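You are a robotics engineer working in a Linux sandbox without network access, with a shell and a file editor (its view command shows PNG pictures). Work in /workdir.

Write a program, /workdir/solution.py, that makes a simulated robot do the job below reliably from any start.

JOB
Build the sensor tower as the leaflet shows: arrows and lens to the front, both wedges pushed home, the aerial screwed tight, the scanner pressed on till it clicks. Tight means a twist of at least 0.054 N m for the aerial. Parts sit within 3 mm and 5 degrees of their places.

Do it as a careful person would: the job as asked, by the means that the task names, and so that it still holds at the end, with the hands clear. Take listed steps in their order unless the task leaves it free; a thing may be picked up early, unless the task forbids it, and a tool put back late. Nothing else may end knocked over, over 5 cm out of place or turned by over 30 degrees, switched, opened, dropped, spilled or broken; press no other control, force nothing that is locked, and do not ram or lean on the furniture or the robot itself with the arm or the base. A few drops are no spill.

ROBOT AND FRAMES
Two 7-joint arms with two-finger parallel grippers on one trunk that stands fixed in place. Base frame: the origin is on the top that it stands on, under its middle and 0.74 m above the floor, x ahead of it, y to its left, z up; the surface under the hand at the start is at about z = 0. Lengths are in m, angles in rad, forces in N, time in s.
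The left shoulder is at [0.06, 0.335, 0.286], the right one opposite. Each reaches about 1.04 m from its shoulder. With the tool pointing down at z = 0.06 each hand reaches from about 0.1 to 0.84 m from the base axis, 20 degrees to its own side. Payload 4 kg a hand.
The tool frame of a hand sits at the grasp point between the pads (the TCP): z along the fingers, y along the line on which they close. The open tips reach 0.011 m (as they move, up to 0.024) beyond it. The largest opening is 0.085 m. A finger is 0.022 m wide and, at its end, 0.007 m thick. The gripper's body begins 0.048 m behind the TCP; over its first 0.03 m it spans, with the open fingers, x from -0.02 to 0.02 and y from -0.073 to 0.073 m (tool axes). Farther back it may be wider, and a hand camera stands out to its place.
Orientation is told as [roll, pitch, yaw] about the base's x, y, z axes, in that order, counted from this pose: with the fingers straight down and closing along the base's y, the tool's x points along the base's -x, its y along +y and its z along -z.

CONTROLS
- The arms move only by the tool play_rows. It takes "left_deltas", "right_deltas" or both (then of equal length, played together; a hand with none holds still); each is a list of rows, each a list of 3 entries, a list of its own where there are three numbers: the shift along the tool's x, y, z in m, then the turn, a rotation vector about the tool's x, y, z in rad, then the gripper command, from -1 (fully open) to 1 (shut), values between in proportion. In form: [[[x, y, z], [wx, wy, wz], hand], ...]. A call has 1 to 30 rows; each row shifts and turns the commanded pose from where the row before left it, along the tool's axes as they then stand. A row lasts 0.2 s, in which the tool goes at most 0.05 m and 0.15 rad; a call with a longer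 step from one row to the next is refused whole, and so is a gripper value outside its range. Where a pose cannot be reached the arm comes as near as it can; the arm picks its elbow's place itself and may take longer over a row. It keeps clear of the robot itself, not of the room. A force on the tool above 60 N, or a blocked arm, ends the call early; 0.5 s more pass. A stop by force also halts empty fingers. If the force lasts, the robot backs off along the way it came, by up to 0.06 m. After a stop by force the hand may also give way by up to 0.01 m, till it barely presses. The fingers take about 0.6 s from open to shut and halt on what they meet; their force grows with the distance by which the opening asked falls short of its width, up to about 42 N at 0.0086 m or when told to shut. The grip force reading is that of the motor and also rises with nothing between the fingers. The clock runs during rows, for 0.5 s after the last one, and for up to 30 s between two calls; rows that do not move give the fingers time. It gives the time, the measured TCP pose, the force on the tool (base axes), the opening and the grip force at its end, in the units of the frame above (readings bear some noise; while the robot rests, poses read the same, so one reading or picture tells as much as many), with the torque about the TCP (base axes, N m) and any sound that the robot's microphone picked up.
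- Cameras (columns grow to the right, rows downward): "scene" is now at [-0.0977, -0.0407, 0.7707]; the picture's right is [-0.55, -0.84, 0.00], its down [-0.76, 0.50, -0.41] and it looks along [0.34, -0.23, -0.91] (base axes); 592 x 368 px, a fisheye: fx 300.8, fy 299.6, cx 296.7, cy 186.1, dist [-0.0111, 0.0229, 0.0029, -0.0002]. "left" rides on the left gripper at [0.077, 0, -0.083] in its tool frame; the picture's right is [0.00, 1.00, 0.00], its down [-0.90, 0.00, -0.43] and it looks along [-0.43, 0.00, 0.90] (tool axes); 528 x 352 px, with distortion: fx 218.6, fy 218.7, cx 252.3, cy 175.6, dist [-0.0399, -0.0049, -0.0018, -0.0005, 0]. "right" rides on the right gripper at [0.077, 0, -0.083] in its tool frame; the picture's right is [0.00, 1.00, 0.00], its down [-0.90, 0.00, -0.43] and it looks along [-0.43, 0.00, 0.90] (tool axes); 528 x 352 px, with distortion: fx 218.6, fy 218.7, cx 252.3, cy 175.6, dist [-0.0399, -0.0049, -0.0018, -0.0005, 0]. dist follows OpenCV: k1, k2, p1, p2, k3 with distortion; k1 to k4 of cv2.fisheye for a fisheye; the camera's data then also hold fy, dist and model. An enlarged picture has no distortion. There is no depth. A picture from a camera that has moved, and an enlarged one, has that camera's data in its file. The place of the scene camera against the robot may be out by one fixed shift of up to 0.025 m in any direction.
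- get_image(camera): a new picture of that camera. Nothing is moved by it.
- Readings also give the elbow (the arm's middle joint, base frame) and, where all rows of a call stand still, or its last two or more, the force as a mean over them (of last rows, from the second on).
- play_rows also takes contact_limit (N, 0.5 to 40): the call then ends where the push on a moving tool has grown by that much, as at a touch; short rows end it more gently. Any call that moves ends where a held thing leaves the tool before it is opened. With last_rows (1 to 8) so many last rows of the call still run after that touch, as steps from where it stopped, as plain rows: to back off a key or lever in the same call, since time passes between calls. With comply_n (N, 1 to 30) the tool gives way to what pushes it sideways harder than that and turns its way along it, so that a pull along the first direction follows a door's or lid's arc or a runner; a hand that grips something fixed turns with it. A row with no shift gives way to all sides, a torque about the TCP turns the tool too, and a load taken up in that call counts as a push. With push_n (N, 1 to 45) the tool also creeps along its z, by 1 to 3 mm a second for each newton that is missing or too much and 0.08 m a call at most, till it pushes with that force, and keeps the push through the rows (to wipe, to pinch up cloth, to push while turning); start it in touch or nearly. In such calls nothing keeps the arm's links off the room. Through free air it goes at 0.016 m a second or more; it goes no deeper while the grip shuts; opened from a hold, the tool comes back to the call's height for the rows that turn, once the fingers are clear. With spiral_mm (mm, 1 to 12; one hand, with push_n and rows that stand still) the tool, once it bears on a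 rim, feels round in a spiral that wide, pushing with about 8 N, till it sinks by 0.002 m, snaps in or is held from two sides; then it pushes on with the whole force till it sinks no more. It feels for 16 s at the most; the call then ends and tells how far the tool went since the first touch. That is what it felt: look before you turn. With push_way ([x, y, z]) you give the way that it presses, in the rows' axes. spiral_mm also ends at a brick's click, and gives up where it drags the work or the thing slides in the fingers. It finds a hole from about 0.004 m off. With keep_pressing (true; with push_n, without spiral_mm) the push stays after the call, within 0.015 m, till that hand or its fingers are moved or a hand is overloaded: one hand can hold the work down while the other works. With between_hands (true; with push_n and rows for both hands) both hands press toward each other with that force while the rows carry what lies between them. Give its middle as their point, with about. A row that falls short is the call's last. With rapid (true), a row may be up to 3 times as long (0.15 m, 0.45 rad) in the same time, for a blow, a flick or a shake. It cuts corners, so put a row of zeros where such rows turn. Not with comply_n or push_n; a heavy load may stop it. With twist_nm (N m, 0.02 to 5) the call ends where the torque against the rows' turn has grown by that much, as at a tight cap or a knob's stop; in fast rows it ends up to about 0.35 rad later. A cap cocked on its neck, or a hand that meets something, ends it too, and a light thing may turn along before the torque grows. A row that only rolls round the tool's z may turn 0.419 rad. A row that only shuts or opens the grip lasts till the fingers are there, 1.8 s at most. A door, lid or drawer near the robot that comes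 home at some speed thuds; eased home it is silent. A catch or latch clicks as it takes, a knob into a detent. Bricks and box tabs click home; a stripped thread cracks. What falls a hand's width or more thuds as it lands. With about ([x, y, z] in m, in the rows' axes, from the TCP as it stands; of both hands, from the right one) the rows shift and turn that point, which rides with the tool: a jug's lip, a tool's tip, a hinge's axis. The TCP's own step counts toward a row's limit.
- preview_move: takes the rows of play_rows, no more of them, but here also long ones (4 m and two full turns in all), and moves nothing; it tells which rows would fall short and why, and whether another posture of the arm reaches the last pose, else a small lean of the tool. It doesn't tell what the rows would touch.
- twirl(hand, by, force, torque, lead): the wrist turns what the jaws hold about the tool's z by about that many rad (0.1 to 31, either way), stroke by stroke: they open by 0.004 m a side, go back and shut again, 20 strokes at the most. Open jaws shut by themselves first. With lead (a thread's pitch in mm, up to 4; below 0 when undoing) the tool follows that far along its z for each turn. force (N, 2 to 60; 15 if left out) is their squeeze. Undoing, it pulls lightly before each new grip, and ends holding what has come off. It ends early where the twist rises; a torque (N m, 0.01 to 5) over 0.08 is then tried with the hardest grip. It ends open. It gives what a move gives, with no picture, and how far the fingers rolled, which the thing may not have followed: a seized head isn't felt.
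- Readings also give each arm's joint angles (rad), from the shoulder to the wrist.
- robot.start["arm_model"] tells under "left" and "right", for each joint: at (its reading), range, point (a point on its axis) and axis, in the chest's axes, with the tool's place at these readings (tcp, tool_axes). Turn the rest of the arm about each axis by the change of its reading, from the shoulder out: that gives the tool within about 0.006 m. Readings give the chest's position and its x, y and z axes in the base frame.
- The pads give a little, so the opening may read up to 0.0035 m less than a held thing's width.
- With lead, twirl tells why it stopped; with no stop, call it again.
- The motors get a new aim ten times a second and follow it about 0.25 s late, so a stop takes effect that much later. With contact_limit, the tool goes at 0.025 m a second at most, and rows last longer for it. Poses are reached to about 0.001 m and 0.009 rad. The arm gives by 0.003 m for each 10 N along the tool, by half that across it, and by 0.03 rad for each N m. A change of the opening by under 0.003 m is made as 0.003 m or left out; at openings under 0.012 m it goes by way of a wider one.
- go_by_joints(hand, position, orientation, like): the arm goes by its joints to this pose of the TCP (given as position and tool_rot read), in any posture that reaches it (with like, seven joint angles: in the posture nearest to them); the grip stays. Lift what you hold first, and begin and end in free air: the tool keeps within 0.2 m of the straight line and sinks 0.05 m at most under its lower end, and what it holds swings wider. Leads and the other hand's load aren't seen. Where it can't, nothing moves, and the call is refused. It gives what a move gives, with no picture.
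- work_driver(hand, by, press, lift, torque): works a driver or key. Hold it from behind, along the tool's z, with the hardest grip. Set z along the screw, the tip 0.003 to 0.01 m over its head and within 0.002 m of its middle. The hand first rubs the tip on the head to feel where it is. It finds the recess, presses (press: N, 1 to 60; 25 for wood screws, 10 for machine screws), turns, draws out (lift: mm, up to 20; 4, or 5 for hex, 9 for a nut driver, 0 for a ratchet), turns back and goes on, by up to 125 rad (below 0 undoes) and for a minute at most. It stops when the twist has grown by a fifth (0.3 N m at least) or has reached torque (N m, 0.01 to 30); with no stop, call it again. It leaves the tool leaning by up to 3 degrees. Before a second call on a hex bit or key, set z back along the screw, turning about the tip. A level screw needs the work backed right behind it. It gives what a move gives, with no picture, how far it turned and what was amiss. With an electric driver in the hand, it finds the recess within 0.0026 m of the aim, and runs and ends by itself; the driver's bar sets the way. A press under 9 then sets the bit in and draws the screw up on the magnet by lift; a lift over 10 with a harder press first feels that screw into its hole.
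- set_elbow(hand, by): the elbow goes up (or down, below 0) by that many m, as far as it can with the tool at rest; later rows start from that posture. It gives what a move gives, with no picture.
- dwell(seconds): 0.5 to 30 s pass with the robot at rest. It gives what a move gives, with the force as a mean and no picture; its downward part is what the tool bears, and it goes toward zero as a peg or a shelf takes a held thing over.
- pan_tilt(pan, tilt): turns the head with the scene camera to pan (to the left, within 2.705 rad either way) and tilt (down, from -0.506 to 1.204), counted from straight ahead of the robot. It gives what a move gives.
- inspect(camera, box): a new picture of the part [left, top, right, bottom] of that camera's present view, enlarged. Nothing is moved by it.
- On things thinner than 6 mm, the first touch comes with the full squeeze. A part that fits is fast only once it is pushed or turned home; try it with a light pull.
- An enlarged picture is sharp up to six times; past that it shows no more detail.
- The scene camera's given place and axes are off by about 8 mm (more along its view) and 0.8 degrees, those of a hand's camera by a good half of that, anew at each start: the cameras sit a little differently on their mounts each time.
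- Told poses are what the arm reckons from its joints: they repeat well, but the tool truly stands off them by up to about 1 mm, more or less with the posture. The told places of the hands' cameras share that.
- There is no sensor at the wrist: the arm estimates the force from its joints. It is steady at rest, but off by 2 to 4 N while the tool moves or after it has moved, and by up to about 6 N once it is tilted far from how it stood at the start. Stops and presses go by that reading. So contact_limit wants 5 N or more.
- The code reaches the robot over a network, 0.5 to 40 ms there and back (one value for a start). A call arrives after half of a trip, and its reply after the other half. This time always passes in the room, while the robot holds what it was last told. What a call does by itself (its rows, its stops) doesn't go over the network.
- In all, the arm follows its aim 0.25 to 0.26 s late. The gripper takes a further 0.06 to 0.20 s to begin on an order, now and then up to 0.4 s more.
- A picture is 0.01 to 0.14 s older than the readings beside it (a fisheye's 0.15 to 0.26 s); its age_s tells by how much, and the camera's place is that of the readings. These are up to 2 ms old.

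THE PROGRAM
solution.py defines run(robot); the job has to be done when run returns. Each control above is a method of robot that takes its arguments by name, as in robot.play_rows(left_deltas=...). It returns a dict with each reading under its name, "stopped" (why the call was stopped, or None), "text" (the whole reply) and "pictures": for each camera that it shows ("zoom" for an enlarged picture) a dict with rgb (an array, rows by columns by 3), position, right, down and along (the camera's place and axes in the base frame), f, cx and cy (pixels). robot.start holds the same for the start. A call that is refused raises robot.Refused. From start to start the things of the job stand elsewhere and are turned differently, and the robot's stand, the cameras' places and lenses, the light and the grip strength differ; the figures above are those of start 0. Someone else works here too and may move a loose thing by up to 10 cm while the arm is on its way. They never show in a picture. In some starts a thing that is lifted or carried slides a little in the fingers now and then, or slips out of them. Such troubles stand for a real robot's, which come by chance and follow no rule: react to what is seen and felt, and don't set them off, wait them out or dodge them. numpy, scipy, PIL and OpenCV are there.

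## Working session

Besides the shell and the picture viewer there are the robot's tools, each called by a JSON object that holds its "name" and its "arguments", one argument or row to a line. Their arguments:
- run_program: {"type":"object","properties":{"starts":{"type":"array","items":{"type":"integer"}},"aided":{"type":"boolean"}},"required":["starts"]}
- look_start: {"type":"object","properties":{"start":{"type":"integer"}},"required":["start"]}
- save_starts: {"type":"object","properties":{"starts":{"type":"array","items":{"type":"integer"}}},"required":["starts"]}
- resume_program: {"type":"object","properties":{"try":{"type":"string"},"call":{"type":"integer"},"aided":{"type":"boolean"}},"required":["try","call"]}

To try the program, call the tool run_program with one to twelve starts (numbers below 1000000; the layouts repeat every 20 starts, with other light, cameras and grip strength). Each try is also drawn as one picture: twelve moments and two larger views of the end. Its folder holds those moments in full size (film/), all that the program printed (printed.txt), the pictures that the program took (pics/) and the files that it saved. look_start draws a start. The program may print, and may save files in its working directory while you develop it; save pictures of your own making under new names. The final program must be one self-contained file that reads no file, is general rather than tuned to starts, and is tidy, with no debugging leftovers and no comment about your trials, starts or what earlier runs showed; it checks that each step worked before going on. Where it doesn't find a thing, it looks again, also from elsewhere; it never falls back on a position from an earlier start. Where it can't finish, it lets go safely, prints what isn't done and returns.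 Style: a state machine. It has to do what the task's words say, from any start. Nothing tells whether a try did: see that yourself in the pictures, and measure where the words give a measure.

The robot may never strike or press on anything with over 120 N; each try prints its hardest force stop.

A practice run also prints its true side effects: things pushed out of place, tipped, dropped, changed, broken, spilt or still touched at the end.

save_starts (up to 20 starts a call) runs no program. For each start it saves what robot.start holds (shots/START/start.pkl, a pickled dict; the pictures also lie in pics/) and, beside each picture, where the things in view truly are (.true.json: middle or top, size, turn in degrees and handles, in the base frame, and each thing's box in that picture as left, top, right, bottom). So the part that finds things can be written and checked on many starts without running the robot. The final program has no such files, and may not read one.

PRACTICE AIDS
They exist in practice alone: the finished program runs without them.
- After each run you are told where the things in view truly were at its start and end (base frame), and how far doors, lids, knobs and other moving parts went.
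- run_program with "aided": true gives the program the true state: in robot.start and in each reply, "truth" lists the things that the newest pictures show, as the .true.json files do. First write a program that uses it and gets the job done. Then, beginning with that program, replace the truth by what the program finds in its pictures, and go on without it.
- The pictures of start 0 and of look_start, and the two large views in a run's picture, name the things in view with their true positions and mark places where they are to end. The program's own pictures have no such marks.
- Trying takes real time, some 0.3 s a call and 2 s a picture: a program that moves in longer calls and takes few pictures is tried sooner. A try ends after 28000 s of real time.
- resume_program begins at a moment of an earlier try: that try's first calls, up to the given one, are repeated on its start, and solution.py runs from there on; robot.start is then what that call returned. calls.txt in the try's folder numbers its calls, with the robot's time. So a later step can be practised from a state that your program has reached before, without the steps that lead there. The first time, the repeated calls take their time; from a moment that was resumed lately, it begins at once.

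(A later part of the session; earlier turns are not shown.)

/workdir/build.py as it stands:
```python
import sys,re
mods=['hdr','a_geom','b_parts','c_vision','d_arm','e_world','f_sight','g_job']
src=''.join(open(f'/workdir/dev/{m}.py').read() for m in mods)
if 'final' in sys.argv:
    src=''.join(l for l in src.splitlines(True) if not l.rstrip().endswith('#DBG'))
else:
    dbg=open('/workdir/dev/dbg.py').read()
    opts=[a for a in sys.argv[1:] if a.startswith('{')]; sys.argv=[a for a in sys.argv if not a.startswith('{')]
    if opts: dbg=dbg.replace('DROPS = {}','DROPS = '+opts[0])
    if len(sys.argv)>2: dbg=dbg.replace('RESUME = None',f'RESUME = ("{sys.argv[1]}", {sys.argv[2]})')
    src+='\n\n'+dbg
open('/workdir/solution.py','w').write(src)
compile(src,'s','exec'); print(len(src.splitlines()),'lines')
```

```bash
cd /workdir && cat dev/f_sight.py dev/dbg.py
```

```text
# ---------------------------------------------------------------- finding things
# A score is the likeness of the colours plus the support of the edges, 2 at best.

LIKELY, SURE = 0.9, 1.25


def corners_of(items, margin=0.0):
    return np.vstack([apply(T, shape.corners + margin * np.sign(shape.corners - shape.middle)) for shape, T in items])


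def square(x, y, half, low=0.0, high=0.03):
    return np.array([(x + a, y + b, z) for a in (-half, half) for b in (-half, half) for z in (low, high)])


def refit(view, items, T, reach, hiders, play=1.0):
    """Fits the items of a frame that stands near T; gives the score and the frame's pose."""
    shape, first = items[0]
    centre = shift(*apply(T @ first, shape.middle)[:2])
    slack = [reach, reach, play * 0.5 * MM, play * 0.003, play * 0.003, min(0.3, 2 * reach / shape.radius)]
    found = fit([view], placed(items, inv(centre) @ T), centre, slack, reach, hiders)
    T = found.T @ inv(centre) @ T
    return found.support + view.likeness(placed(items, T), hiders), T


def best(scored):
    return max(scored, key=lambda pair: pair[0], default=(0.0, None))


def marked(view, shape, T, hiders):
    """How well the mark that tells a shape's way round shows at T, from -0.5 to 0.5; 0 if it can't be seen."""
    if shape not in MARKS or len(view.edges([(MARKS[shape], T)], [*hiders, (shape, T)])[0]) < 8:
        return 0.0
    return fit([view], [(MARKS[shape], HERE)], T, [0.3 * MM] * 3 + [1e-5] * 3, MM, hiders).support - 0.5


def right_way_round(view, items, T, hiders):
    """Fits the items near T, also turned about, and keeps the way round that suits best."""
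    shape, first = items[0]
    centre = shift(*apply(T @ first, shape.middle))
    yaws = (0, 90, 180, 270) if shape in (CAMERA, BASE) else (0, 180)
    found = [refit(view, items, centre @ turn(z=yaw * DEG) @ inv(centre) @ T, 0.007, hiders) for yaw in yaws]
    marks = [marked(view, shape, P @ first, hiders) for _, P in found]
    note("   round", [round(s, 2) for s, _ in found], np.round(marks, 2))  #DBG
    marks[0] += 0.15
    return best((score + mark, (score, P)) for (score, P), mark in zip(found, marks))[1]


class Sight:
    """Keeps the world's poses up to date from the cameras."""

    def __init__(self, link, world):
        self.link, self.world = link, world
        self.head, self.mount = None, HERE

    def scene(self, points):
        view = self.link.enlarge("scene", self.head @ self.mount, self.mount, points)
        view.robot = [item for arm in self.world.arms for item in hand_at(arm.T, arm.gap)] + [(STANDS, HERE)]
        return view

    def overview(self):
        """The whole table from the head, then closer pictures that cover it."""
        squares = [(0.28, 0, 0.48)] + [(x, y, 0.2) for x in (0.07, 0.38) for y in (-0.33, 0, 0.33)]
        return [self.scene(square(*each)) for each in squares]

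    # ---- from the head

    def room(self):
        """Finds the table and the leaflet on it."""
        self.link.call("pan_tilt", pan=0.0, tilt=1.204)
        self.head = self.link.enlarge("scene", HERE, HERE, None).told
        views, hiders = [self.scene(square(0.3, 0, 0.5))], [(COLUMN, HERE)]
        table = strongest(fit(views, [(TABLE, HERE)], shift(x, y), [0.05] * 2 + [0.01] * 4, 0.05, hiders)
                          for x in (0.15, 0.21, 0.27, 0.33) for y in (-0.12, -0.04, 0.04, 0.12))
        leaflet = strongest(fit(views, [(LEAFLET, HERE)], flat(table.T[0, 3] + x, y, 0, -90 * DEG),
                                [0.03, 0.03, 0.005, 0.005, 0.005, 0.04], 0.04, hiders)
                            for x in (0.24, 0.28) for y in np.arange(-0.24, 0.25, 0.04))
        note("room", P6(table.T), round(table.support, 2), P6(leaflet.T), round(leaflet.support, 2))  #DBG
        self.world.table, self.world.leaflet = shift(*table.T[:2, 3]), levelled(leaflet.T)

    def seek(self, views, items, others, yaws=range(0, 360, 10)):
        """The pose on the table at which the items suit any of these pictures best, or None."""
        shape, found = items[0][0], []
        for view in views:
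            for guess in view.guesses(items, yaws, self.world.on_table, view.covered(others)):
                score, T = refit(view, items, guess, max(0.005, shape.radius / 8), others)
                if view.shows(corners_of(placed(items[:1], T))).mean() > 0.7:
                    found.append((score, T))
        score, T = best(found)
        note("   seek", name_of(shape), sorted([round(s, 2) for s, _ in found])[::-1][:5], T is not None and P6(T))  #DBG
        return T if score > LIKELY else None

    def still_there(self, views, items, T, others):
        if T is None:
            return False
        views = [view for view in views if view.shows(corners_of(placed(items, T))).all()]
        score, seen = best(refit(view, items, T, 0.005, others) for view in views[:2])
        note("   still", name_of(items[0][0]), round(score, 2), seen is not None and O6(T, seen))  #DBG
        return score > SURE and apart(T, seen)[0] < 0.005

    def tower(self, views):
        """Finds the base, with what is built on it, anywhere in these pictures."""
        world = self.world
        if not self.still_there(views, world.tower(), world.base, world.around()):
            others = [(COLUMN, HERE), (LEAFLET, world.leaflet)]
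            T = self.seek(views, world.tower(), others)
            if T is None:
                raise Trouble("the base isn't in sight")
            view = self.scene(corners_of([(BASE, T)], 0.02))
            world.base = levelled(right_way_round(view, world.tower(), T, others)[1])

    def survey(self):
        """Checks that the base, the holder and the loose parts are where they were, and looks for them if not."""
        world, views = self.world, self.overview()
        self.tower(views[:1])
        others = [(COLUMN, HERE), (LEAFLET, world.leaflet), *placed(world.tower(), world.base)]
        if not self.still_there(views, world.stock(), world.holder, others):
            T = self.seek(views[:1], world.stock(), others)
            if T is not None:
                view = self.scene(corners_of(placed(world.stock(), T), 0.02))
                world.set_holder(right_way_round(view, world.stock(), T, others)[1])
        return views

    def loose_parts(self, views):
        world = self.world
        parts = [part for part in world.parts if part.berth is None and part.spot is None and not part.leads]
        for part in parts:
            if not self.still_there(views[::-1], [(part.shape, HERE)], part.T, world.things(part)):
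                part.T = None
        for part in sorted(parts, key=lambda part: -part.shape.radius):
            if part.T is None:
                part.T = self.seek(views[part.shape.radius < 0.05:], [(part.shape, HERE)], world.things(part),
                                   [0] if part.kind.round else range(0, 360, 12))

    # ---- how the cameras sit

    def calibrate_hand(self, arm, seen):
        """Finds how the camera sits on the hand, and the base's true place, from fits of the base."""
        def misfit(x):
            mount, base = pose(x[:3], x[3:6]), flat(x[6], x[7], 0, x[8])
            rows = [x[:6] / np.repeat([0.003, 0.006], 3)]
            for view, found in seen:
                spread = np.linalg.inv(found.weight + np.eye(6)) + np.diag(np.repeat([0.5 * MM, 0.002], 3) ** 2)
                error = offset(base, view.told @ mount @ inv(view.T) @ found.T)
                rows.append(np.linalg.solve(np.linalg.cholesky(spread), error))
            return np.concatenate(rows)

        base = self.world.base
        x = least_squares(misfit, np.r_[np.zeros(6), base[:2, 3], yaw_of(base)], x_scale=0.001).x
        arm.mount, self.world.base = pose(x[:3], x[3:6]), flat(x[6], x[7], 0, x[8])
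        note("mount", arm.name, P6(arm.mount), P6(self.world.base), np.round(misfit(x), 1))  #DBG

    def calibrate_head(self):
        """Corrects the scene camera's place by the base, whose true place the hands have told."""
        world = self.world
        view = self.scene(corners_of([(BASE, world.base)], 0.04))
        found = strongest(fit([view], world.tower(), shift(x, y) @ world.base, [0.03, 0.03, 0.03, 0.01, 0.01, 0.03],
                              0.015, [(COLUMN, HERE)]) for x in (-0.02, 0, 0.02) for y in (-0.02, 0, 0.02))
        self.mount = inv(self.head) @ world.base @ inv(found.T) @ view.T
        note("head", P6(self.mount), round(found.support, 2))  #DBG

    # ---- from a hand

    def loose(self, arm, part, first):
        """Measures a loose part; true if it is about where it was thought to be."""
        world, items, upright = self.world, [(part.shape, HERE)], lean_of(part.T) < 0.1
        view = arm.look(corners_of([(part.shape, part.T)], 0.02))
        if part.berth is not None and first:
            score, T = refit(view, world.stock(), world.holder, 0.008, [])
            note("   holder", round(score, 2), O6(world.holder, T))  #DBG
            if score < LIKELY:
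                return False
            world.set_holder(T)
        hiders = world.things(part)
        if first and upright and len(part.kind.turns) == 1:
            score, T = right_way_round(view, items, part.T, hiders)
            score *= marked(view, part.shape, T, hiders) > -0.2
        else:
            score, T = refit(view, items, part.T, 0.007 if first and part.berth is None else 0.003, hiders)
        if part.kind.round and upright:
            T = frame(T[:3, 3], part.T[:3, :3])
        note("   loose", round(score, 2), O6(part.T, T), P6(T))  #DBG
        if score > LIKELY:
            part.T = T
        return score > LIKELY

    def held(self, arm, part, hold, grip):
        """The pose of the held part in the hand. It is taken to have slid from `hold` only if that shows clearly."""
        view = arm.look(corners_of([(part.shape, arm.T @ hold)], 0.006))
        hiders, down = self.world.things(part), -view.tool[2, :3]
        pivot = view.tool @ pose(apply(inv(grip.T), grip.touch), (0, math.atan2(down[0], down[2]), 0))
        items = [(part.shape, inv(pivot) @ view.tool @ hold)]
        trace_held(view, arm, part, hold, apply(inv(grip.T), grip.touch), hiders)  #DBG

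        def attempt(fall, pitch, play):
            slack = np.array([play[0], 1.5, play[1], 0.7, play[2], 3 if part.shape is ROOF else 0.4])
            start = pivot @ pose((0, 0, fall * MM), (0, pitch * DEG, 0))
            near = fit([view], items, start, slack * np.repeat([MM, DEG], 3), 0.003, hiders)
            return fit([view], items, near.T, np.array([30, 10, 30, 0.1, 30, 1]) * 1e-7, MM, hiders)

        kept = attempt(0, 0, (0.15, 0.15, 0.15))
        slid = strongest(attempt(fall, 0, (0.3, 2, 0.15)) for fall in range(-3, 19, 3))
        found = slid if abs(offset(pivot, slid.T)[2]) > 1.5 * MM and slid.support > kept.support + 0.04 else kept
        enough = max(kept.support, slid.support) + (0.25 if part.shape is WEDGE else 0.13)
        note("      guess", round(kept.support, 2), round(slid.support, 2), O6(pivot, slid.T))  #DBG
        if enough < 0.97:
            turned = strongest(attempt(fall, pitch, (2, 3, 5)) for fall in (0, 5, 10) for pitch in range(-28, 29, 7))
            note("      turned", round(turned.support, 2), O6(pivot, turned.T))  #DBG
            found = turned if turned.support > enough else found
        note("   held", round(found.support, 2), O6(pivot, found.T))  #DBG
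        if found.support < 0.45:
            raise Trouble(f"the {part.name} isn't seen in the hand")
        return inv(view.tool) @ found.T @ items[0][1]

    def view_tower(self, arm):
        """A picture of the tower; the base's pose is renewed by it."""
        world = self.world
        view = arm.look(corners_of(placed(world.tower(), world.base), 0.005))
        score, base = refit(view, world.tower(), levelled(world.base), 0.005, world.around())
        note("   tower", round(score, 2), O6(world.base, base))  #DBG
        if score > LIKELY:
            world.base = base
        return view

    def mates(self, arm, part, hold):
        """Measures the tower; gives the base's pose going by the things that take the part, or None."""
        world = self.world
        view = arm.look(corners_of(placed(world.tower(part.mates), world.base), 0.008))
        hiders = [(part.shape, view.tool @ hold), *world.around(part)]
        score, T = refit(view, world.tower(skip=part), levelled(world.base), 0.005, hiders)
        note("   tower", round(score, 2), O6(world.base, T))  #DBG
        if score < LIKELY:
            return None
        world.base = T
        if part.mates == ["base"]:
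            return T
        mates, centre = world.tower(part.mates), shift(*part.seat[:3, 3])
        hiders += placed([item for item in world.tower(skip=part) if not any(item[1] is P for _, P in mates)], T)
        slack = [MM, MM, 0.3 * MM, 0.2 * DEG, 0.2 * DEG, DEG]
        found = fit([view], placed(mates, inv(centre)), T @ centre, slack, 0.002, hiders)
        note("   mates", round(found.support, 2), O6(T @ centre, found.T))  #DBG
        return found.T @ inv(centre)

    def weigh(self, views, part, T, play, tilt=1.0):
        """Fits the part, within `play` of T, to all these pictures at once; gives the score and the pose."""
        shape, hiders = part.shape, self.world.things(part)
        centre, swing = shift(*apply(T, shape.middle)), play / shape.radius
        items = [(shape, inv(centre) @ T)]
        centre = fit(views, items, centre, [play] * 3 + [tilt * swing] * 2 + [swing], 1.5 * play, hiders).T
        scores = []
        for view in views:
            own = fit([view], items, centre, [0.4 * MM] * 3 + [0.4 * MM / shape.radius] * 3, MM, hiders)
            likeness = view.likeness(placed(items, own.T), hiders, band=False)
            mark = marked(view, shape, own.T @ items[0][1], hiders)
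            scores.append(1.5 * own.support + 0.5 * likeness + 0.5 * mark)
        return np.mean(sorted(scores)[-2:]), centre @ items[0][1]

    def sits(self, views, part):
        """Whether these pictures show a built-in part in its place."""
        score, T = self.weigh(views, part, self.world.base @ part.spot, 0.002)
        note("   sits", part.name, round(score, 2), O6(self.world.base @ part.spot, T))  #DBG
        return score > LIKELY and self.world.in_place(part, T)

    def hunt(self, views, part, centre, reach):
        """The pose of a part that lies anyhow near the centre, or on its way into the tower; None if it isn't seen."""
        world, shape = self.world, part.shape
        guesses = [(T, shape.radius / 8) for T in Heap(views, shape, world.things(part)).guesses(centre, reach)]
        seat = world.base @ part.seat
        if np.linalg.norm((apply(seat, shape.middle) - centre)[:2]) < reach + 0.02:
            guesses += [(seat @ shift(*-back * part.kind.way), 0.002)
                        for back in np.arange(0, part.kind.entries[0] + 0.005, 0.004)]
        found = [self.weigh(views, part, T, play) for T, play in guesses]
        note("   hunt", np.round(sorted([s for s, _ in found])[::-1][:8], 2), len(found))  #DBG
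        score, T = best(found)
        if T is not None:
            axes = np.vstack([T[:3, :3].T, -T[:3, :3].T])
            middle = shift(*apply(T, shape.middle))
            level = middle @ pose(turn=np.cross(axes[axes[:, 2].argmax()], UP)) @ inv(middle) @ T
            finer = [self.weigh(views, part, T, 0.002), self.weigh(views, part, level, 0.002, 0.01)]
            note("   finer", [(round(s, 2), P6(P)) for s, P in finer])  #DBG
            score, T = finer[int(finer[1][0] > finer[0][0] - 0.05)]
        return T if score > SURE else None
def draw(view, items, hiders=(), scale=2, gain=1.5):
    im = np.uint8(np.clip(255 * (view.rgb[..., ::-1] / 255) ** (1 / gain), 0, 255))
    im = cv2.resize(im, None, fx=scale, fy=scale, interpolation=cv2.INTER_CUBIC)
    if items:
        point,_,_,rim = view.edges(items, hiders, 5)
        for (u, v), r in zip(view.project(point), rim):
            cv2.circle(im, (int(((u + .5) * scale - .5) * 16), int(((v + .5) * scale - .5) * 16)), 14, (0, 255, 0) if r else (0, 0, 255), -1, cv2.LINE_AA, 4)
    return im
def tile(ims,cols,fx=1,out='m.png'):
    h=max(i.shape[0] for i in ims); w=max(i.shape[1] for i in ims)
    ims=[cv2.copyMakeBorder(i,0,h-i.shape[0],0,w-i.shape[1],0) for i in ims]; ims+=[ims[0]*0]*(-len(ims)%cols)
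    cv2.imwrite(out,cv2.resize(np.vstack([np.hstack(ims[i:i+cols]) for i in range(0,len(ims),cols)]),None,fx=fx,fy=fx,interpolation=cv2.INTER_AREA))
def P6(T): return np.round(np.r_[T[:3,3]*1e3,Rotation.from_matrix(T[:3,:3]).as_euler('xyz',degrees=True)],1)
def O6(A,B):
    o=offset(A,B); return np.round(np.r_[o[:3]*1e3,o[3:]/DEG],2)
np.set_printoptions(suppress=True,precision=2,linewidth=170)
import pickle, os, time
_LOG = []; _HELD = []; _VIEWS = []; _FITS = []; _STATES = []; _CALLS = [0]
_NAMES = {id(v): k for k, v in list(globals().items()) if isinstance(v, Shape)}
_NAMES.update({id(v): 'MARKS[%s]' % _NAMES[id(k)] for k, v in MARKS.items()})
_fingers = fingers
def fingers(gap_mm):
    s = _fingers(gap_mm); _NAMES[id(s)] = 'fingers(%d)' % gap_mm; return s
def name_of(shape): return _NAMES.get(id(shape), '?')
def note(*a):
    line = ' '.join(str(x) for x in a).replace('np.float64', '').replace('np.float32', '')
    if _LOG is not None and os.environ.get('OFFLINE'): print(line)
    else: open('notes.txt', 'a').write(line + '\n')
def trace_call(link, control, args):
    _CALLS[0] += 1; r = link.reply
    h = args.get('hand') or ('left' if 'left_deltas' in args else 'right')
    rows = args.get(h + '_deltas')
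    extra = {k: v for k, v in args.items() if k not in ('hand', 'position', 'orientation', 'like') and 'deltas' not in k}
    known = ('t:', 'left_', 'right_', 'chest', 'head pan', 'truth', 'left joints', 'right joints')
    other = [l[:110] for l in r['text'].split('\n') if not l.startswith(known)]
    keys = [(k, r[k]) for k in r if not k.startswith(('left_', 'right_', 'chest', 'head pan', 'truth', 'text', 'pictures', 'stopped', 'left joints', 'right joints')) and k != 't']
    note(f"      #{_CALLS[0]} t={r['t']} {control} {h} {len(rows) if rows else ''} {extra or ''} p={np.round(np.array(r[h+'_position'])*1e3,1)} F={r[h+'_ft_force']} gap={r[h+'_finger_gap']} gf={r[h+'_grip_force']}", other or '', keys or '', list(r.get('pictures', {})) or '')
def trace_view(link, camera, view, reply):
    _CALLS[0] += 1; view.number = _CALLS[0]
    _VIEWS.append(dict(n=view.number, camera=camera, told=view.told, T=view.T, f=view.f, centre=view.centre, rgb=np.uint8(view.rgb), truth=reply.get("truth"), read={k: v for k, v in link.reply.items() if k not in ('pictures', 'text', 'arm_model')}))
    note(f"      #{_CALLS[0]} view {camera} f={view.f:.0f}")
_fit = fit
def fit(views, items, start, slack, reach, hiders=()):
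    found = _fit(views, items, start, slack, reach, hiders)
    nm = lambda its: [(name_of(s), T) for s, T in its]
    if len(views) == 1 and len(_FITS) < 6000: _FITS.append(dict(n=getattr(views[0], 'number', 0), items=nm(items), start=start, slack=slack, reach=reach, hiders=nm([*hiders, *views[0].robot]), T=found.T, support=found.support))
    return found
_HUNTS = []
def trace_heap(found): note('   heap', np.round(sorted([s for s, _ in found])[::-1][:40:4], 2))
_hunt = Sight.hunt
def _traced_hunt(self, views, part, centre, reach):
    global _FITS
    nm = lambda its: [(name_of(s), T) for s, T in its]
    keep, _FITS = _FITS, []
    T = _hunt(self, views, part, centre, reach); _FITS = keep
    _HUNTS.append(dict(views=[v.number for v in views], robot=[nm(v.robot) for v in views], name=part.name, centre=centre, reach=reach, things=nm(self.world.things(part)), base=self.world.base, T=T))
    truth = [v for v in _VIEWS if v['n'] == views[0].number and v['truth']]
    if truth: note('   found', T is not None and np.round(apply(T, part.shape.middle) * 1e3), T is not None and round(lean_of(T) / DEG), 'truth', [(t['centre'], t['tilt']) for t in truth[0]['truth'] if part.name.split()[-1] in t['name'] and 'holder' not in t['name']])
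    return T
Sight.hunt = _traced_hunt
DROPS = {}
def _induce(job, where):
    """test aid: lets the part fall at a chance moment"""
    plan = getattr(job, '_drops', None)
    if plan is None:
        rng = job._rng = np.random.default_rng(int(abs(job.world.base[0, 3]) * 1e4) + DROPS.get('seed', 0))
        plan = job._drops = {p.name: rng.choice(DROPS.get('where', ['lift', 'carry', 'carry', 'lower', 'lower'])) for p in job.world.parts if rng.random() < DROPS.get(p.name.split()[-1], DROPS.get('p', 0))}
        note('drop plan', plan)
    if plan.get(job.part.name) != where: return
    del plan[job.part.name]; rng, arm = job._rng, job.arm
    if where == 'lift': job.ease((shift(z=rng.uniform(0.015, 0.05)) @ arm.aim, 0.004), limit=15)
    if where == 'carry':
        load = [(job.part.shape, job.hold)]
        path = [arm.q] + job.world.route(arm, job.world.posture(arm, job.goal.over @ inv(job.hold), job.plan.place.swivel), arm.gap, job.part, load)
        L = np.array([np.abs(b - a)[:4].max() for a, b in zip(path, path[1:])]); k = rng.choice(len(L), p=L / L.sum())
        for q in path[1:k + 1] + [path[k] + (path[k + 1] - path[k]) * rng.uniform(0.1, 1)]: job.swing(arm, q)
    if where == 'lower':
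        job.measure(); P = line(job.goal.over, job.goal.near, 0.001); job.ease((P[rng.integers(len(P))] @ inv(job.hold), 0.005))
    arm.set_gap(job.plan.grip.width + 0.012); arm.stand(3); arm.set_gap(0)
    raise Trouble(f'INDUCED drop of the {job.part.name} in {where}')
def _wrap(name):
    plain = getattr(Job, name)
    def state(self):
        if DROPS: _induce(self, name)
        return plain(self)
    state.__name__ = name; setattr(Job, name, state)
for _n in ('lift', 'carry', 'lower'): _wrap(_n)
def _snapshot(job):
    w = job.world
    return dict(calls=_CALLS[0], world={k: getattr(w, k) for k in ('table', 'leaflet', 'holder', 'base')},
                parts=[{k: v for k, v in vars(p).items() if k not in ('kind', 'shape', 'seat', 'mates', 'doubts')} for p in w.parts],
                arms=[dict(aim=a.aim, mount=a.mount, grip=a.grip, lens=a.lens) for a in job.arms], arm=job.arm and job.arm.name,
                sight=dict(head=job.sight.head, mount=job.sight.mount))
def trace_state(job, state):
    note(f"== {state.__name__} {job.part and job.part.name} call {_CALLS[0]} t={job.link.reply['t']}")
    if state.__name__ == 'choose': _STATES.append(_snapshot(job))
def resumed(job):
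    if not RESUME: return None
    s = [s for s in pickle.load(open(f'/workdir/runs/{RESUME[0]}/dbg.pkl', 'rb'))['states'] if s['calls'] == RESUME[1]][-1]
    vars(job.world).update(s['world']); vars(job.sight).update(s['sight']); _CALLS[0] = s['calls']
    for p, d in zip(job.world.parts, s['parts']): vars(p).update(d)
    for a, d in zip(job.arms, s['arms']): vars(a).update(d)
    job.arm = {a.name: a for a in job.arms}.get(s['arm'])
    return job.choose
def trace_held(view, arm, part, hold, touch, hiders):
    _HELD.append(dict(n=view.number, name=part.name, tool=view.tool, gap=arm.gap, hold=hold, touch=touch, hiders=[(name_of(s), T) for s, T in hiders + view.robot]))
def trace_trouble(job, trouble):
    if not isinstance(trouble, Trouble):
        import traceback; note(traceback.format_exc())
    try:
        t = job.link.robot.start.get('truth') is not None and job.link.robot.get_image(camera='scene')['truth']
        if t:
            _CALLS[0] += 1
            for x in (t['things'] if isinstance(t, dict) else t):
                if job.part is None or job.part.name.split()[-1] in x['name'] or 'base' in x['name']: note('      truth', x['name'], x['centre'], x['yaw'], x['tilt'], x['foot_top_z'])
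    except Exception as e: note('truth failed', e)
RESUME = None
_run = run
def run(robot):
    first = dict(robot.start)
    if RESUME:
        first = pickle.load(open(f'/workdir/runs/{RESUME[0]}/dbg.pkl', 'rb'))['start']
        for k in ('arm_model', 'pictures'): robot.start[k] = first[k]
    t = time.process_time()
    try: _run(robot)
    finally:
        pickle.dump(dict(views=_VIEWS, fits=_FITS, states=_STATES, held=_HELD, hunts=_HUNTS, start=first), open('dbg.pkl', 'wb'))
        print('calls', _CALLS[0], 'cpu %.0f' % (time.process_time() - t))
```

```bash
cd /workdir && python build.py
```

```text
2153 lines
```

{"name": "run_program", "arguments": {
  "starts": [6,7,8,10],
  "aided": true
}}

```text
start 6: the program ran to its end; ended at 525 s after 318 calls; force stops 0; side effects: none; picture: runs/023_start6/film.png
truly, at the start (base frame, m): tower base middle [0.316, -0.083, 0.011], turned 178.0 degrees; gyro module middle [0.151, -0.241, 0.011], turned 132.0 degrees; tabbed side wall middle [0.345, 0.246, 0.07], turned -79.0 degrees; tabbed side wall middle [0.394, 0.255, 0.07], turned -79.0 degrees; notched front panel middle [0.247, 0.226, 0.047], turned -79.0 degrees; windowed rear panel middle [0.296, 0.236, 0.047], turned -79.0 degrees; camera middle [0.174, -0.08, 0.015], turned 80.0 degrees; roof plate middle [0.358, -0.274, 0.012], turned -97.0 degrees; wedge middle [0.247, -0.387, 0.013], turned -64.0 degrees; wedge middle [0.418, -0.43, 0.013], turned -93.0 degrees; laser scanner middle [0.153, 0.076, 0.024], turned -88.0 degrees; aerial middle [0.388, 0.16, 0.055], turned -79.0 degrees; leaflet middle [0.572, -0.048, 0.133], turned -89.0 degrees; panel holder middle [0.324, 0.226, 0.017], turned -79.0 degrees
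truly, at the end (base frame, m): tower base middle [0.316, -0.083, 0.011], turned 178.0 degrees; gyro module middle [0.151, -0.241, 0.011], turned 132.0 degrees; tabbed side wall middle [0.345, 0.246, 0.07], turned -79.0 degrees; tabbed side wall middle [0.394, 0.255, 0.07], turned -79.0 degrees; notched front panel middle [0.247, 0.226, 0.047], turned -79.0 degrees; windowed rear panel middle [0.296, 0.236, 0.047], turned -79.0 degrees; camera middle [0.174, -0.08, 0.015], turned 80.0 degrees; roof plate middle [0.358, -0.274, 0.012], turned -97.0 degrees; wedge middle [0.247, -0.387, 0.013], turned -64.0 degrees; wedge middle [0.418, -0.43, 0.013], turned -93.0 degrees; laser scanner middle [0.153, 0.076, 0.024], turned -88.0 degrees; aerial middle [0.388, 0.16, 0.055], turned -79.0 degrees
survey: slice indices must be integers or None or have an __index__ method
survey: slice indices must be integers or None or have an __index__ method
survey: slice indices must be integers or None or have an __index__ method
survey: slice indices must be integers or None or have an __index__ method
survey: slice indices must be integers or None or have an __index__ method
survey: slice indices must be integers or None or have an __index__ method
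survey: slice indices must be integers or None or have an __index__ method
survey: slice indices must be integers or None or have an __index__ method
survey: slice indices must be integers or None or have an __index__ method
Not done: gyro module, left wall, right wall, rear panel, front panel, camera, roof, left wedge, right wedge, aerial, scanner
calls 318 cpu 28

start 7: the program ran to its end; ended at 540 s after 318 calls; force stops 0; side effects: none; picture: runs/023_start7/film.png
truly, at the start (base frame, m): tower base middle [0.269, -0.074, 0.011], turned -91.0 degrees; gyro module middle [0.418, -0.04, 0.011], turned -93.0 degrees; tabbed side wall middle [0.383, 0.23, 0.07], turned -90.0 degrees; tabbed side wall middle [0.433, 0.23, 0.07], turned -90.0 degrees; notched front panel middle [0.283, 0.231, 0.047], turned -90.0 degrees; windowed rear panel middle [0.333, 0.231, 0.047], turned -90.0 degrees; camera middle [0.101, -0.142, 0.015], turned 173.0 degrees; roof plate middle [0.34, -0.278, 0.012], turned -87.0 degrees; wedge middle [0.299, -0.42, 0.013], turned -105.0 degrees; wedge middle [0.482, -0.351, 0.013], turned -52.0 degrees; laser scanner middle [0.267, 0.071, 0.024], turned -100.0 degrees; aerial middle [0.408, 0.138, 0.055], turned -90.0 degrees; leaflet middle [0.584, -0.055, 0.133], turned -90.0 degrees; panel holder middle [0.358, 0.215, 0.017], turned -90.0 degrees
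truly, at the end (base frame, m): tower base middle [0.269, -0.074, 0.011], turned -91.0 degrees; gyro module middle [0.418, -0.04, 0.011], turned -93.0 degrees; tabbed side wall middle [0.383, 0.23, 0.07], turned -90.0 degrees; tabbed side wall middle [0.433, 0.23, 0.07], turned -90.0 degrees; notched front panel middle [0.283, 0.231, 0.047], turned -90.0 degrees; windowed rear panel middle [0.333, 0.231, 0.047], turned -90.0 degrees; camera middle [0.101, -0.142, 0.015], turned 173.0 degrees; roof plate middle [0.34, -0.278, 0.012], turned -87.0 degrees; wedge middle [0.299, -0.42, 0.013], turned -105.0 degrees; wedge middle [0.482, -0.351, 0.013], turned -52.0 degrees; laser scanner middle [0.267, 0.071, 0.024], turned -100.0 degrees; aerial middle [0.408, 0.138, 0.055], turned -90.0 degrees
survey: slice indices must be integers or None or have an __index__ method
survey: slice indices must be integers or None or have an __index__ method
survey: slice indices must be integers or None or have an __index__ method
survey: slice indices must be integers or None or have an __index__ method
survey: slice indices must be integers or None or have an __index__ method
survey: slice indices must be integers or None or have an __index__ method
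survey: slice indices must be integers or None or have an __index__ method
survey: slice indices must be integers or None or have an __index__ method
survey: slice indices must be integers or None or have an __index__ method
Not done: gyro module, left wall, right wall, rear panel, front panel, camera, roof, left wedge, right wedge, aerial, scanner
calls 318 cpu 27

start 8: the program ran to its end; ended at 543 s after 318 calls; force stops 0; side effects: none; picture: runs/023_start8/film.png
truly, at the start (base frame, m): tower base middle [0.339, 0.088, 0.011], turned -91.0 degrees; gyro module middle [0.069, -0.085, 0.011], turned -110.0 degrees; tabbed side wall middle [0.381, 0.311, 0.07], turned -89.0 degrees; tabbed side wall middle [0.431, 0.311, 0.07], turned -89.0 degrees; notched front panel middle [0.281, 0.31, 0.047], turned -89.0 degrees; windowed rear panel middle [0.331, 0.31, 0.047], turned -89.0 degrees; camera middle [0.239, -0.09, 0.015], turned -4.0 degrees; roof plate middle [0.391, -0.164, 0.012], turned -86.0 degrees; wedge middle [0.226, -0.289, 0.013], turned -114.0 degrees; wedge middle [0.408, -0.308, 0.013], turned -97.0 degrees; laser scanner middle [0.161, 0.111, 0.024], turned -90.0 degrees; aerial middle [0.406, 0.219, 0.055], turned -89.0 degrees; leaflet middle [0.582, 0.037, 0.133], turned -89.0 degrees; panel holder middle [0.356, 0.295, 0.017], turned -89.0 degrees
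truly, at the end (base frame, m): tower base middle [0.339, 0.088, 0.011], turned -91.0 degrees; gyro module middle [0.069, -0.085, 0.011], turned -110.0 degrees; tabbed side wall middle [0.381, 0.311, 0.07], turned -89.0 degrees; tabbed side wall middle [0.431, 0.311, 0.07], turned -89.0 degrees; notched front panel middle [0.281, 0.31, 0.047], turned -89.0 degrees; windowed rear panel middle [0.331, 0.31, 0.047], turned -89.0 degrees; camera middle [0.239, -0.09, 0.015], turned -4.0 degrees; roof plate middle [0.391, -0.164, 0.012], turned -86.0 degrees; wedge middle [0.226, -0.289, 0.013], turned -114.0 degrees; wedge middle [0.408, -0.308, 0.013], turned -97.0 degrees; laser scanner middle [0.161, 0.111, 0.024], turned -90.0 degrees; aerial middle [0.406, 0.219, 0.055], turned -89.0 degrees
survey: slice indices must be integers or None or have an __index__ method
survey: slice indices must be integers or None or have an __index__ method
survey: slice indices must be integers or None or have an __index__ method
survey: slice indices must be integers or None or have an __index__ method
survey: slice indices must be integers or None or have an __index__ method
survey: slice indices must be integers or None or have an __index__ method
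survey: slice indices must be integers or None or have an __index__ method
survey: slice indices must be integers or None or have an __index__ method
survey: slice indices must be integers or None or have an __index__ method
Not done: gyro module, left wall, right wall, rear panel, front panel, camera, roof, left wedge, right wedge, aerial, scanner
calls 318 cpu 28

start 10: the program ran to its end; ended at 532 s after 318 calls; force stops 0; side effects: none; picture: runs/023_start10/film.png
truly, at the start (base frame, m): tower base middle [0.328, 0.079, 0.011], turned 88.0 degrees; gyro module middle [0.186, 0.031, 0.011], turned -74.0 degrees; tabbed side wall middle [0.38, 0.312, 0.07], turned -90.0 degrees; tabbed side wall middle [0.43, 0.312, 0.07], turned -90.0 degrees; notched front panel middle [0.28, 0.311, 0.047], turned -90.0 degrees; windowed rear panel middle [0.33, 0.311, 0.047], turned -90.0 degrees; camera middle [0.122, 0.06, 0.015], turned -141.0 degrees; roof plate middle [0.336, -0.124, 0.012], turned -94.0 degrees; wedge middle [0.249, -0.275, 0.013], turned -108.0 degrees; wedge middle [0.437, -0.167, 0.013], turned -70.0 degrees; laser scanner middle [0.164, 0.207, 0.024], turned -1.0 degrees; aerial middle [0.406, 0.22, 0.055], turned -90.0 degrees; leaflet middle [0.58, 0.094, 0.133], turned -88.0 degrees; panel holder middle [0.356, 0.297, 0.017], turned -90.0 degrees
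truly, at the end (base frame, m): tower base middle [0.328, 0.079, 0.011], turned 88.0 degrees; gyro module middle [0.186, 0.031, 0.011], turned -74.0 degrees; tabbed side wall middle [0.38, 0.312, 0.07], turned -90.0 degrees; tabbed side wall middle [0.43, 0.312, 0.07], turned -90.0 degrees; notched front panel middle [0.28, 0.311, 0.047], turned -90.0 degrees; windowed rear panel middle [0.33, 0.311, 0.047], turned -90.0 degrees; camera middle [0.122, 0.06, 0.015], turned -141.0 degrees; roof plate middle [0.336, -0.124, 0.012], turned -94.0 degrees; wedge middle [0.249, -0.275, 0.013], turned -108.0 degrees; wedge middle [0.437, -0.167, 0.013], turned -70.0 degrees; laser scanner middle [0.164, 0.207, 0.024], turned -1.0 degrees; aerial middle [0.406, 0.22, 0.055], turned -90.0 degrees
survey: slice indices must be integers or None or have an __index__ method
survey: slice indices must be integers or None or have an __index__ method
survey: slice indices must be integers or None or have an __index__ method
survey: slice indices must be integers or None or have an __index__ method
survey: slice indices must be integers or None or have an __index__ method
survey: slice indices must be integers or None or have an __index__ method
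survey: slice indices must be integers or None or have an __index__ method
survey: slice indices must be integers or None or have an __index__ method
survey: slice indices must be integers or None or have an __index__ method
Not done: gyro module, left wall, right wall, rear panel, front panel, camera, roof, left wedge, right wedge, aerial, scanner
calls 318 cpu 29
```

```bash
cd /workdir && python - <<'E'
import re
p='dev/f_sight.py'; s=open(p).read()
s=s.replace("views[part.shape.radius < 0.05:]","views[int(part.shape.radius < 0.05):]")
open(p,'w').write(s)
p='dev/g_job.py'; s=open(p).read()
open(p,'w').write(s)
E
grep -n "\] \* (" dev/[a-g]_*.py; python build.py; python -m pyflakes solution.py 2>&1 | head
```

```text
dev/a_geom.py:193:            return way[..., 0] * (q[..., 1] - origin[..., 1]) - way[..., 1] * (q[..., 0] - origin[..., 0])
dev/a_geom.py:266:        rounded = point + self.bevel[edge, None] * (np.where(rim[:, None], across, mid) - inset)
dev/c_vision.py:130:            at = np.float32((uv + aside * normal[:, ::-1] * (1, -1))[:, None] + across[:, None] * normal[:, None])
dev/c_vision.py:150:        normal = unit(self.project(point + 1e-4 * run) - uv)[:, ::-1] * (1, -1)
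dev/e_world.py:268:        picks = [[(grip, Stop(arm.T, arm.q, 0.0))] * (each is arm) for each in self.arms]
dev/e_world.py:300:            least = [0.016] * (len(path) - 1)
dev/g_job.py:407:        choices = [world.seats(part)] * (grip in part.kind.grips and self.mishaps[part] % 2)
2153 lines
python3.13: No module named pyflakes
```

{"name": "run_program", "arguments": {
  "starts": [6,7],
  "aided": true
}}

```text
start 6: the program ran to its end; ended at 767 s after 352 calls; force stops 0; side effects: none; picture: runs/024_start6/film.png
truly, at the start (base frame, m): tower base middle [0.316, -0.083, 0.011], turned 178.0 degrees; gyro module middle [0.151, -0.241, 0.011], turned 132.0 degrees; tabbed side wall middle [0.345, 0.246, 0.07], turned -79.0 degrees; tabbed side wall middle [0.394, 0.255, 0.07], turned -79.0 degrees; notched front panel middle [0.247, 0.226, 0.047], turned -79.0 degrees; windowed rear panel middle [0.296, 0.236, 0.047], turned -79.0 degrees; camera middle [0.174, -0.08, 0.015], turned 80.0 degrees; roof plate middle [0.358, -0.274, 0.012], turned -97.0 degrees; wedge middle [0.247, -0.387, 0.013], turned -64.0 degrees; wedge middle [0.418, -0.43, 0.013], turned -93.0 degrees; laser scanner middle [0.153, 0.076, 0.024], turned -88.0 degrees; aerial middle [0.388, 0.16, 0.055], turned -79.0 degrees; leaflet middle [0.572, -0.048, 0.133], turned -89.0 degrees; panel holder middle [0.324, 0.226, 0.017], turned -79.0 degrees
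truly, at the end (base frame, m): tower base middle [0.317, -0.085, 0.011], turned 178.0 degrees; tabbed side wall middle [0.271, -0.083, 0.063], turned -92.0 degrees; tabbed side wall middle [0.361, -0.086, 0.063], turned -92.0 degrees; notched front panel middle [0.318, -0.04, 0.052], turned 178.0 degrees; windowed rear panel middle [0.315, -0.13, 0.052], turned 178.0 degrees; camera middle [0.318, -0.034, 0.071], turned 178.0 degrees; roof plate middle [0.316, -0.085, 0.099], turned 178.0 degrees; wedge middle [0.364, -0.086, 0.112], turned -2.0 degrees; wedge middle [0.268, -0.083, 0.112], turned 177.0 degrees; laser scanner middle [0.316, -0.085, 0.123], turned 71.0 degrees; aerial middle [0.259, -0.129, 0.145], turned -136.0 degrees
grasp: the gyro module isn't between the fingers
The tower is built.
calls 352 cpu 39

start 7: the program ran to its end; ended at 738 s after 366 calls; force stops 0; side effects: none; picture: runs/024_start7/film.png
truly, at the start (base frame, m): tower base middle [0.269, -0.074, 0.011], turned -91.0 degrees; gyro module middle [0.418, -0.04, 0.011], turned -93.0 degrees; tabbed side wall middle [0.383, 0.23, 0.07], turned -90.0 degrees; tabbed side wall middle [0.433, 0.23, 0.07], turned -90.0 degrees; notched front panel middle [0.283, 0.231, 0.047], turned -90.0 degrees; windowed rear panel middle [0.333, 0.231, 0.047], turned -90.0 degrees; camera middle [0.101, -0.142, 0.015], turned 173.0 degrees; roof plate middle [0.34, -0.278, 0.012], turned -87.0 degrees; wedge middle [0.299, -0.42, 0.013], turned -105.0 degrees; wedge middle [0.482, -0.351, 0.013], turned -52.0 degrees; laser scanner middle [0.267, 0.071, 0.024], turned -100.0 degrees; aerial middle [0.408, 0.138, 0.055], turned -90.0 degrees; leaflet middle [0.584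, -0.055, 0.133], turned -90.0 degrees; panel holder middle [0.358, 0.215, 0.017], turned -90.0 degrees
truly, at the end (base frame, m): tower base middle [0.269, -0.072, 0.011], turned -91.0 degrees; gyro module middle [0.269, -0.072, 0.028], turned -91.0 degrees; tabbed side wall middle [0.268, -0.118, 0.063], turned 179.0 degrees; tabbed side wall middle [0.269, -0.027, 0.063], turned 179.0 degrees; notched front panel middle [0.223, -0.072, 0.052], turned -91.0 degrees; windowed rear panel middle [0.313, -0.073, 0.052], turned -91.0 degrees; camera middle [0.218, -0.072, 0.071], turned -91.0 degrees; roof plate middle [0.268, -0.073, 0.099], turned -90.0 degrees; wedge middle [0.268, -0.12, 0.112], turned -90.0 degrees; wedge middle [0.268, -0.025, 0.112], turned 90.0 degrees; laser scanner middle [0.268, -0.073, 0.123], turned -3.0 degrees; aerial middle [0.314, -0.129, 0.145], turned -132.0 degrees
lower: the tower isn't where it was
lower: the tower isn't where it was
carry: there is no free way
carry: there is no free way
The tower is built.
calls 366 cpu 40
```

```bash
cd /workdir; grep -n -B12 -A30 '!!' runs/024_start6/notes.txt | cut -c1-200 | head -70
```

```text
68-      error [-0.29  0.28  0.35 -0.12  0.08  0.08]
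69-      #39 t=85.9 go_by_joints left   p=[ 163.  -230.3  100. ] F=[-0.1, -0.1, -0.3] gap=0.0605 gf=0.1   
70-      #40 view left f=621
71-   round [(1.59), (1.48)] [ 0.5  -0.34]
72-   loose 1.59 [ 0.21  0.8  -0.64  0.04 -0.    0.05] [ 149.6 -242.3   -0.6    0.    -0.   132.4]
73-== grasp gyro module call 40 t=85.9
74-      #41 t=86.7 play_rows left 1  p=[ 163.1 -230.2   98.6] F=[-0.5, -0.6, -0.3] gap=0.0605 gf=0.1   
75-      error [ 0.38  0.18  0.52  0.03 -0.16  0.16]
76-      #42 t=90.8 play_rows left 18 {'contact_limit': 7} p=[ 152.4 -239.7   30. ] F=[-0.8, -0.6, 0.6] gap=0.0605 gf=0.1   
77-      error [ 0.7  -0.01  0.59  0.03 -0.16  0.16]
78-      #43 view left f=403
79-   loose 0.05 [-0.1   0.49 -0.01 -0.   -0.   -0.86] [ 149.3 -242.7   -0.7    0.    -0.   131.5]
80:!! the gyro module isn't between the fingers
81-      truth tower base [0.316, -0.083, 0.011] 178.0 0 [0.0, 0.022]
82-      truth gyro module [0.16, -0.142, 0.011] 129.0 0 [0.0, 0.022]
83-== recover gyro module call 44 t=90.8
84-      #45 t=91.6 play_rows left 1  p=[ 152.5 -239.8   30.5] F=[-0.8, -0.6, 0.7] gap=0.0605 gf=0.0   
85-      error [ 0.6   0.14  0.1   0.03 -0.16  0.16]
86-      #46 t=95.1 play_rows left 15 {'contact_limit': 12} p=[ 163.2 -230.7   99.9] F=[0.2, -1.0, -1.0] gap=0.0605 gf=0.0   
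87-      error [-0.15  0.62 -0.7  -0.08 -0.16  0.16]
88-== survey gyro module call 46 t=95.1
89-      #47 t=101.2 go_by_joints left   p=[466.9 329.2 693.1] F=[-2.4, 1.7, -0.2] gap=0.0605 gf=0.1   
90-      #48 view scene f=357
91-      #49 view scene f=816
92-      #50 view scene f=916
93-      #51 view scene f=819
94-      #52 view scene f=920
95-      #53 view scene f=1005
96-      #54 view scene f=916
97-   still BASE 1.56 [ 0.74 -0.93  0.05  0.    0.03  0.06]
98-   still HOLDER 1.73 [ 0.28 -0.57  0.33  0.02  0.02  0.01]
99-   still CAMERA 1.88 [ 0.02  0.   -0.07 -0.01  0.01 -0.02]
100-   still ROOF 1.69 [ 0.01  0.02 -0.06 -0.   -0.01 -0.01]
101-   still WEDGE 1.88 [ 0.03 -0.07 -0.    0.01  0.    0.23]
102-   still WEDGE 1.87 [ 0.04 -0.02  0.    0.    0.    0.02]
103-   still SCANNER 1.79 [ 0.01  0.04  0.02  0.02 -0.05 -6.66]
104-== choose gyro module call 54 t=101.2
105-== search gyro module call 54 t=101.2
106-      #55 t=105.3 go_by_joints right   p=[ 204.9 -274.2  219.6] F=[-1.4, 0.9, 0.6] gap=0.0851 gf=0.1   
107-      #56 view right f=317
108-   tower 1.67 [ 0.19 -0.24 -0.58  0.06 -0.06 -0.02]
109-      #57 view right f=311
110-      #58 t=108.2 go_by_joints right   p=[ 205.6 -209.8  220.2] F=[0.5, 1.1, 0.6] gap=0.0851 gf=0.1   
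```

```bash
cd /workdir && grep -n -E '^==|!!|tower|held|sits' runs/024_start7/notes.txt | cut -c1-150 | awk '/!!/{f=1} {a[NR]=$0} END{for(i=1;i<=NR;i++) if(a[i]~/!!/){ if(!s)s=i; e=i}; for(i=s-8;i<=e+12;i++) print a[i]}'
```

```text
403:== choose camera call 169 t=285.8
404:== approach roof call 169 t=285.8
411:== grasp roof call 172 t=290.2
422:== lift roof call 177 t=297.3
425:== carry roof call 178 t=300.6
428:== lower roof call 180 t=304.4
431:   held 0.96 [-0.26  0.27 -0.15 -0.18 -0.06 -0.15]
433:   tower 0.83 [ 0.26 -0.13 -0.23  0.19 -0.02 -0.26]
434:!! the tower isn't where it was
435:      truth tower base [0.269, -0.072, 0.011] -91.0 0 [0.0, 0.022]
437:== recover roof call 183 t=304.4
438:== withdraw roof call 183 t=304.4
447:== carry roof call 187 t=306.3
449:== lower roof call 188 t=310.9
452:   held 0.95 [-0.02 -0.02 -0.05  0.01 -0.   -0.  ]
454:   tower 0.82 [-0.03  0.34 -0.11  0.01  0.03  0.42]
455:!! the tower isn't where it was
456:      truth tower base [0.269, -0.072, 0.011] -91.0 0 [0.0, 0.022]
458:== recover roof call 191 t=310.9
459:== withdraw roof call 191 t=310.9
468:== carry roof call 195 t=312.8
471:== set_down roof call 197 t=320.4
474:   held 0.96 [ 0.04 -0.03 -0.04 -0.03  0.    0.  ]
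480:== choose roof call 201 t=330.0
481:== approach roof call 201 t=330.0
488:== grasp roof call 204 t=332.5
499:== lift roof call 209 t=340.0
502:== carry roof call 210 t=343.4
505:== lower roof call 212 t=347.0
508:   held 0.91 [-0.2   0.21 -0.1   0.02 -0.08  0.01]
510:   tower 1.73 [-0.3   0.24 -0.03  0.03  0.04  0.69]
518:   held 0.92 [-0.09 -0.   -0.04 -0.02 -0.03  0.05]
520:   tower 1.82 [ 0.03 -0.08  0.02 -0.02 -0.04  0.03]
524:== sink roof call 219 t=350.1
527:== release roof call 220 t=355.5
532:== verify roof call 222 t=360.0
534:   tower 1.73 [ 0.13 -0.34 -0.15  0.03  0.   -0.16]
535:   sits roof 1.86 [ 0.31 -0.13 -0.48 -0.09 -0.3  -0.22]
536:== choose roof call 223 t=360.0
537:== approach left wedge call 223 t=360.0
545:== grasp left wedge call 227 t=372.4
556:== lift left wedge call 232 t=379.4
559:== carry left wedge call 233 t=382.7
562:== lower left wedge call 235 t=388.4
565:   held 0.85 [-0.21 -0.07 -0.33 -0.52 -0.12 -0.1 ]
567:   tower 1.79 [ 0.71 -0.58  0.6  -0.19  0.05 -1.06]
575:   held 0.8 [ 0.07  0.03 -0.07 -0.14 -0.07  0.09]
577:   tower 1.71 [-0.24  0.05  0.33  0.02 -0.02 -0.01]
581:== slide_in left wedge call 242 t=392.8
586:   held 0.68 [-0.03  0.03 -0.13 -0.19  0.05  0.08]
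588:   tower 1.75 [ 0.02  0.3  -0.    0.03 -0.05  0.11]
591:== release left wedge call 245 t=394.8
596:== pinch left wedge call 247 t=400.0
601:   tower 1.71 [ 0.57 -0.23 -0.16  0.12 -0.04  0.18]
612:== verify left wedge call 255 t=421.2
614:   tower 1.66 [-0.04  0.07 -0.27  0.05  0.1  -0.02]
615:   sits left wedge 1.6 [ 0.21 -0.18  1.7   1.38 -0.46 -0.02]
616:== choose left wedge call 256 t=421.2
617:== approach right wedge call 256 t=421.2
624:== grasp right wedge call 259 t=426.5
635:== lift right wedge call 264 t=433.6
638:== carry right wedge call 265 t=436.9
640:== lower right wedge call 266 t=440.4
643:   held 0.58 [-0.45 -0.08 -0.35 -0.6  -0.18  0.11]
645:   tower 1.68 [-0.59  0.96  0.22  0.17 -0.13  0.01]
653:   held 0.83 [-0.1   0.   -0.15 -0.41 -0.03 -0.01]
655:   tower 1.71 [-0.67  0.02  0.46 -0.09  0.18 -0.04]
659:== slide_in right wedge call 273 t=444.8
664:   held 0.89 [ 0.03 -0.01  0.01  0.01  0.03  0.11]
666:   tower 1.65 [ 0.37 -0.25  0.12  0.04 -0.06 -0.06]
669:== release right wedge call 276 t=446.7
674:== pinch right wedge call 278 t=452.0
679:   tower 1.69 [ 0.74  0.27 -0.57 -0.13 -0.06  0.09]
690:== verify right wedge call 286 t=473.5
692:   tower 1.72 [ 0.12  0.03 -0.02 -0.05  0.17 -0.07]
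693:   sits right wedge 1.7 [ 0.5   0.29  1.79 -1.41 -0.65 -0.72]
694:== choose right wedge call 287 t=473.5
695:== approach aerial call 287 t=473.5
702:== grasp aerial call 290 t=477.6
713:== lift aerial call 295 t=484.6
716:== carry aerial call 296 t=487.9
718:== lower aerial call 297 t=490.7
721:   held 0.86 [ 0.04  0.31 -0.01  0.02  0.01  0.  ]
723:   tower 1.73 [-0.53  0.07  0.32  0.06 -0.05 -0.1 ]
731:   held 0.84 [ 0.01 -0.1  -0.02  0.12 -0.02 -0.  ]
733:   tower 1.69 [ 0.04 -0.15 -0.17  0.02 -0.01 -0.02]
737:== sink aerial call 304 t=494.8
740:== screw_on aerial call 305 t=498.4
744:== release aerial call 308 t=624.6
749:== verify aerial call 310 t=629.2
751:   tower 1.62 [-0.66 -1.1  -0.34 -0.13  0.12  1.07]
752:   sits aerial 1.69 [-1.55  0.05  1.04  0.02  1.27  0.14]
753:== choose aerial call 311 t=629.2
754:== approach scanner call 311 t=629.2
761:== grasp scanner call 315 t=637.0
772:== lift scanner call 320 t=644.2
775:== carry scanner call 321 t=647.5
776:!! there is no free way
777:      truth tower base [0.269, -0.072, 0.011] -91.0 0 [0.0, 0.022]
779:== recover scanner call 322 t=647.5
780:== withdraw scanner call 322 t=647.5
786:== carry scanner call 325 t=650.3
787:!! there is no free way
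788:      truth tower base [0.269, -0.072, 0.011] -91.0 0 [0.0, 0.022]
790:== recover scanner call 326 t=650.3
791:== withdraw scanner call 326 t=650.3
797:== carry scanner call 329 t=653.4
799:== set_down scanner call 330 t=656.3
803:   held 0.8 [ 0.09  0.31  0.05  0.03 -0.04  0.02]
810:== choose scanner call 334 t=667.2
811:== approach scanner call 334 t=667.2
817:== grasp scanner call 337 t=670.6
828:== lift scanner call 342 t=678.0
831:== carry scanner call 343 t=681.3
834:== lower scanner call 345 t=691.2
```

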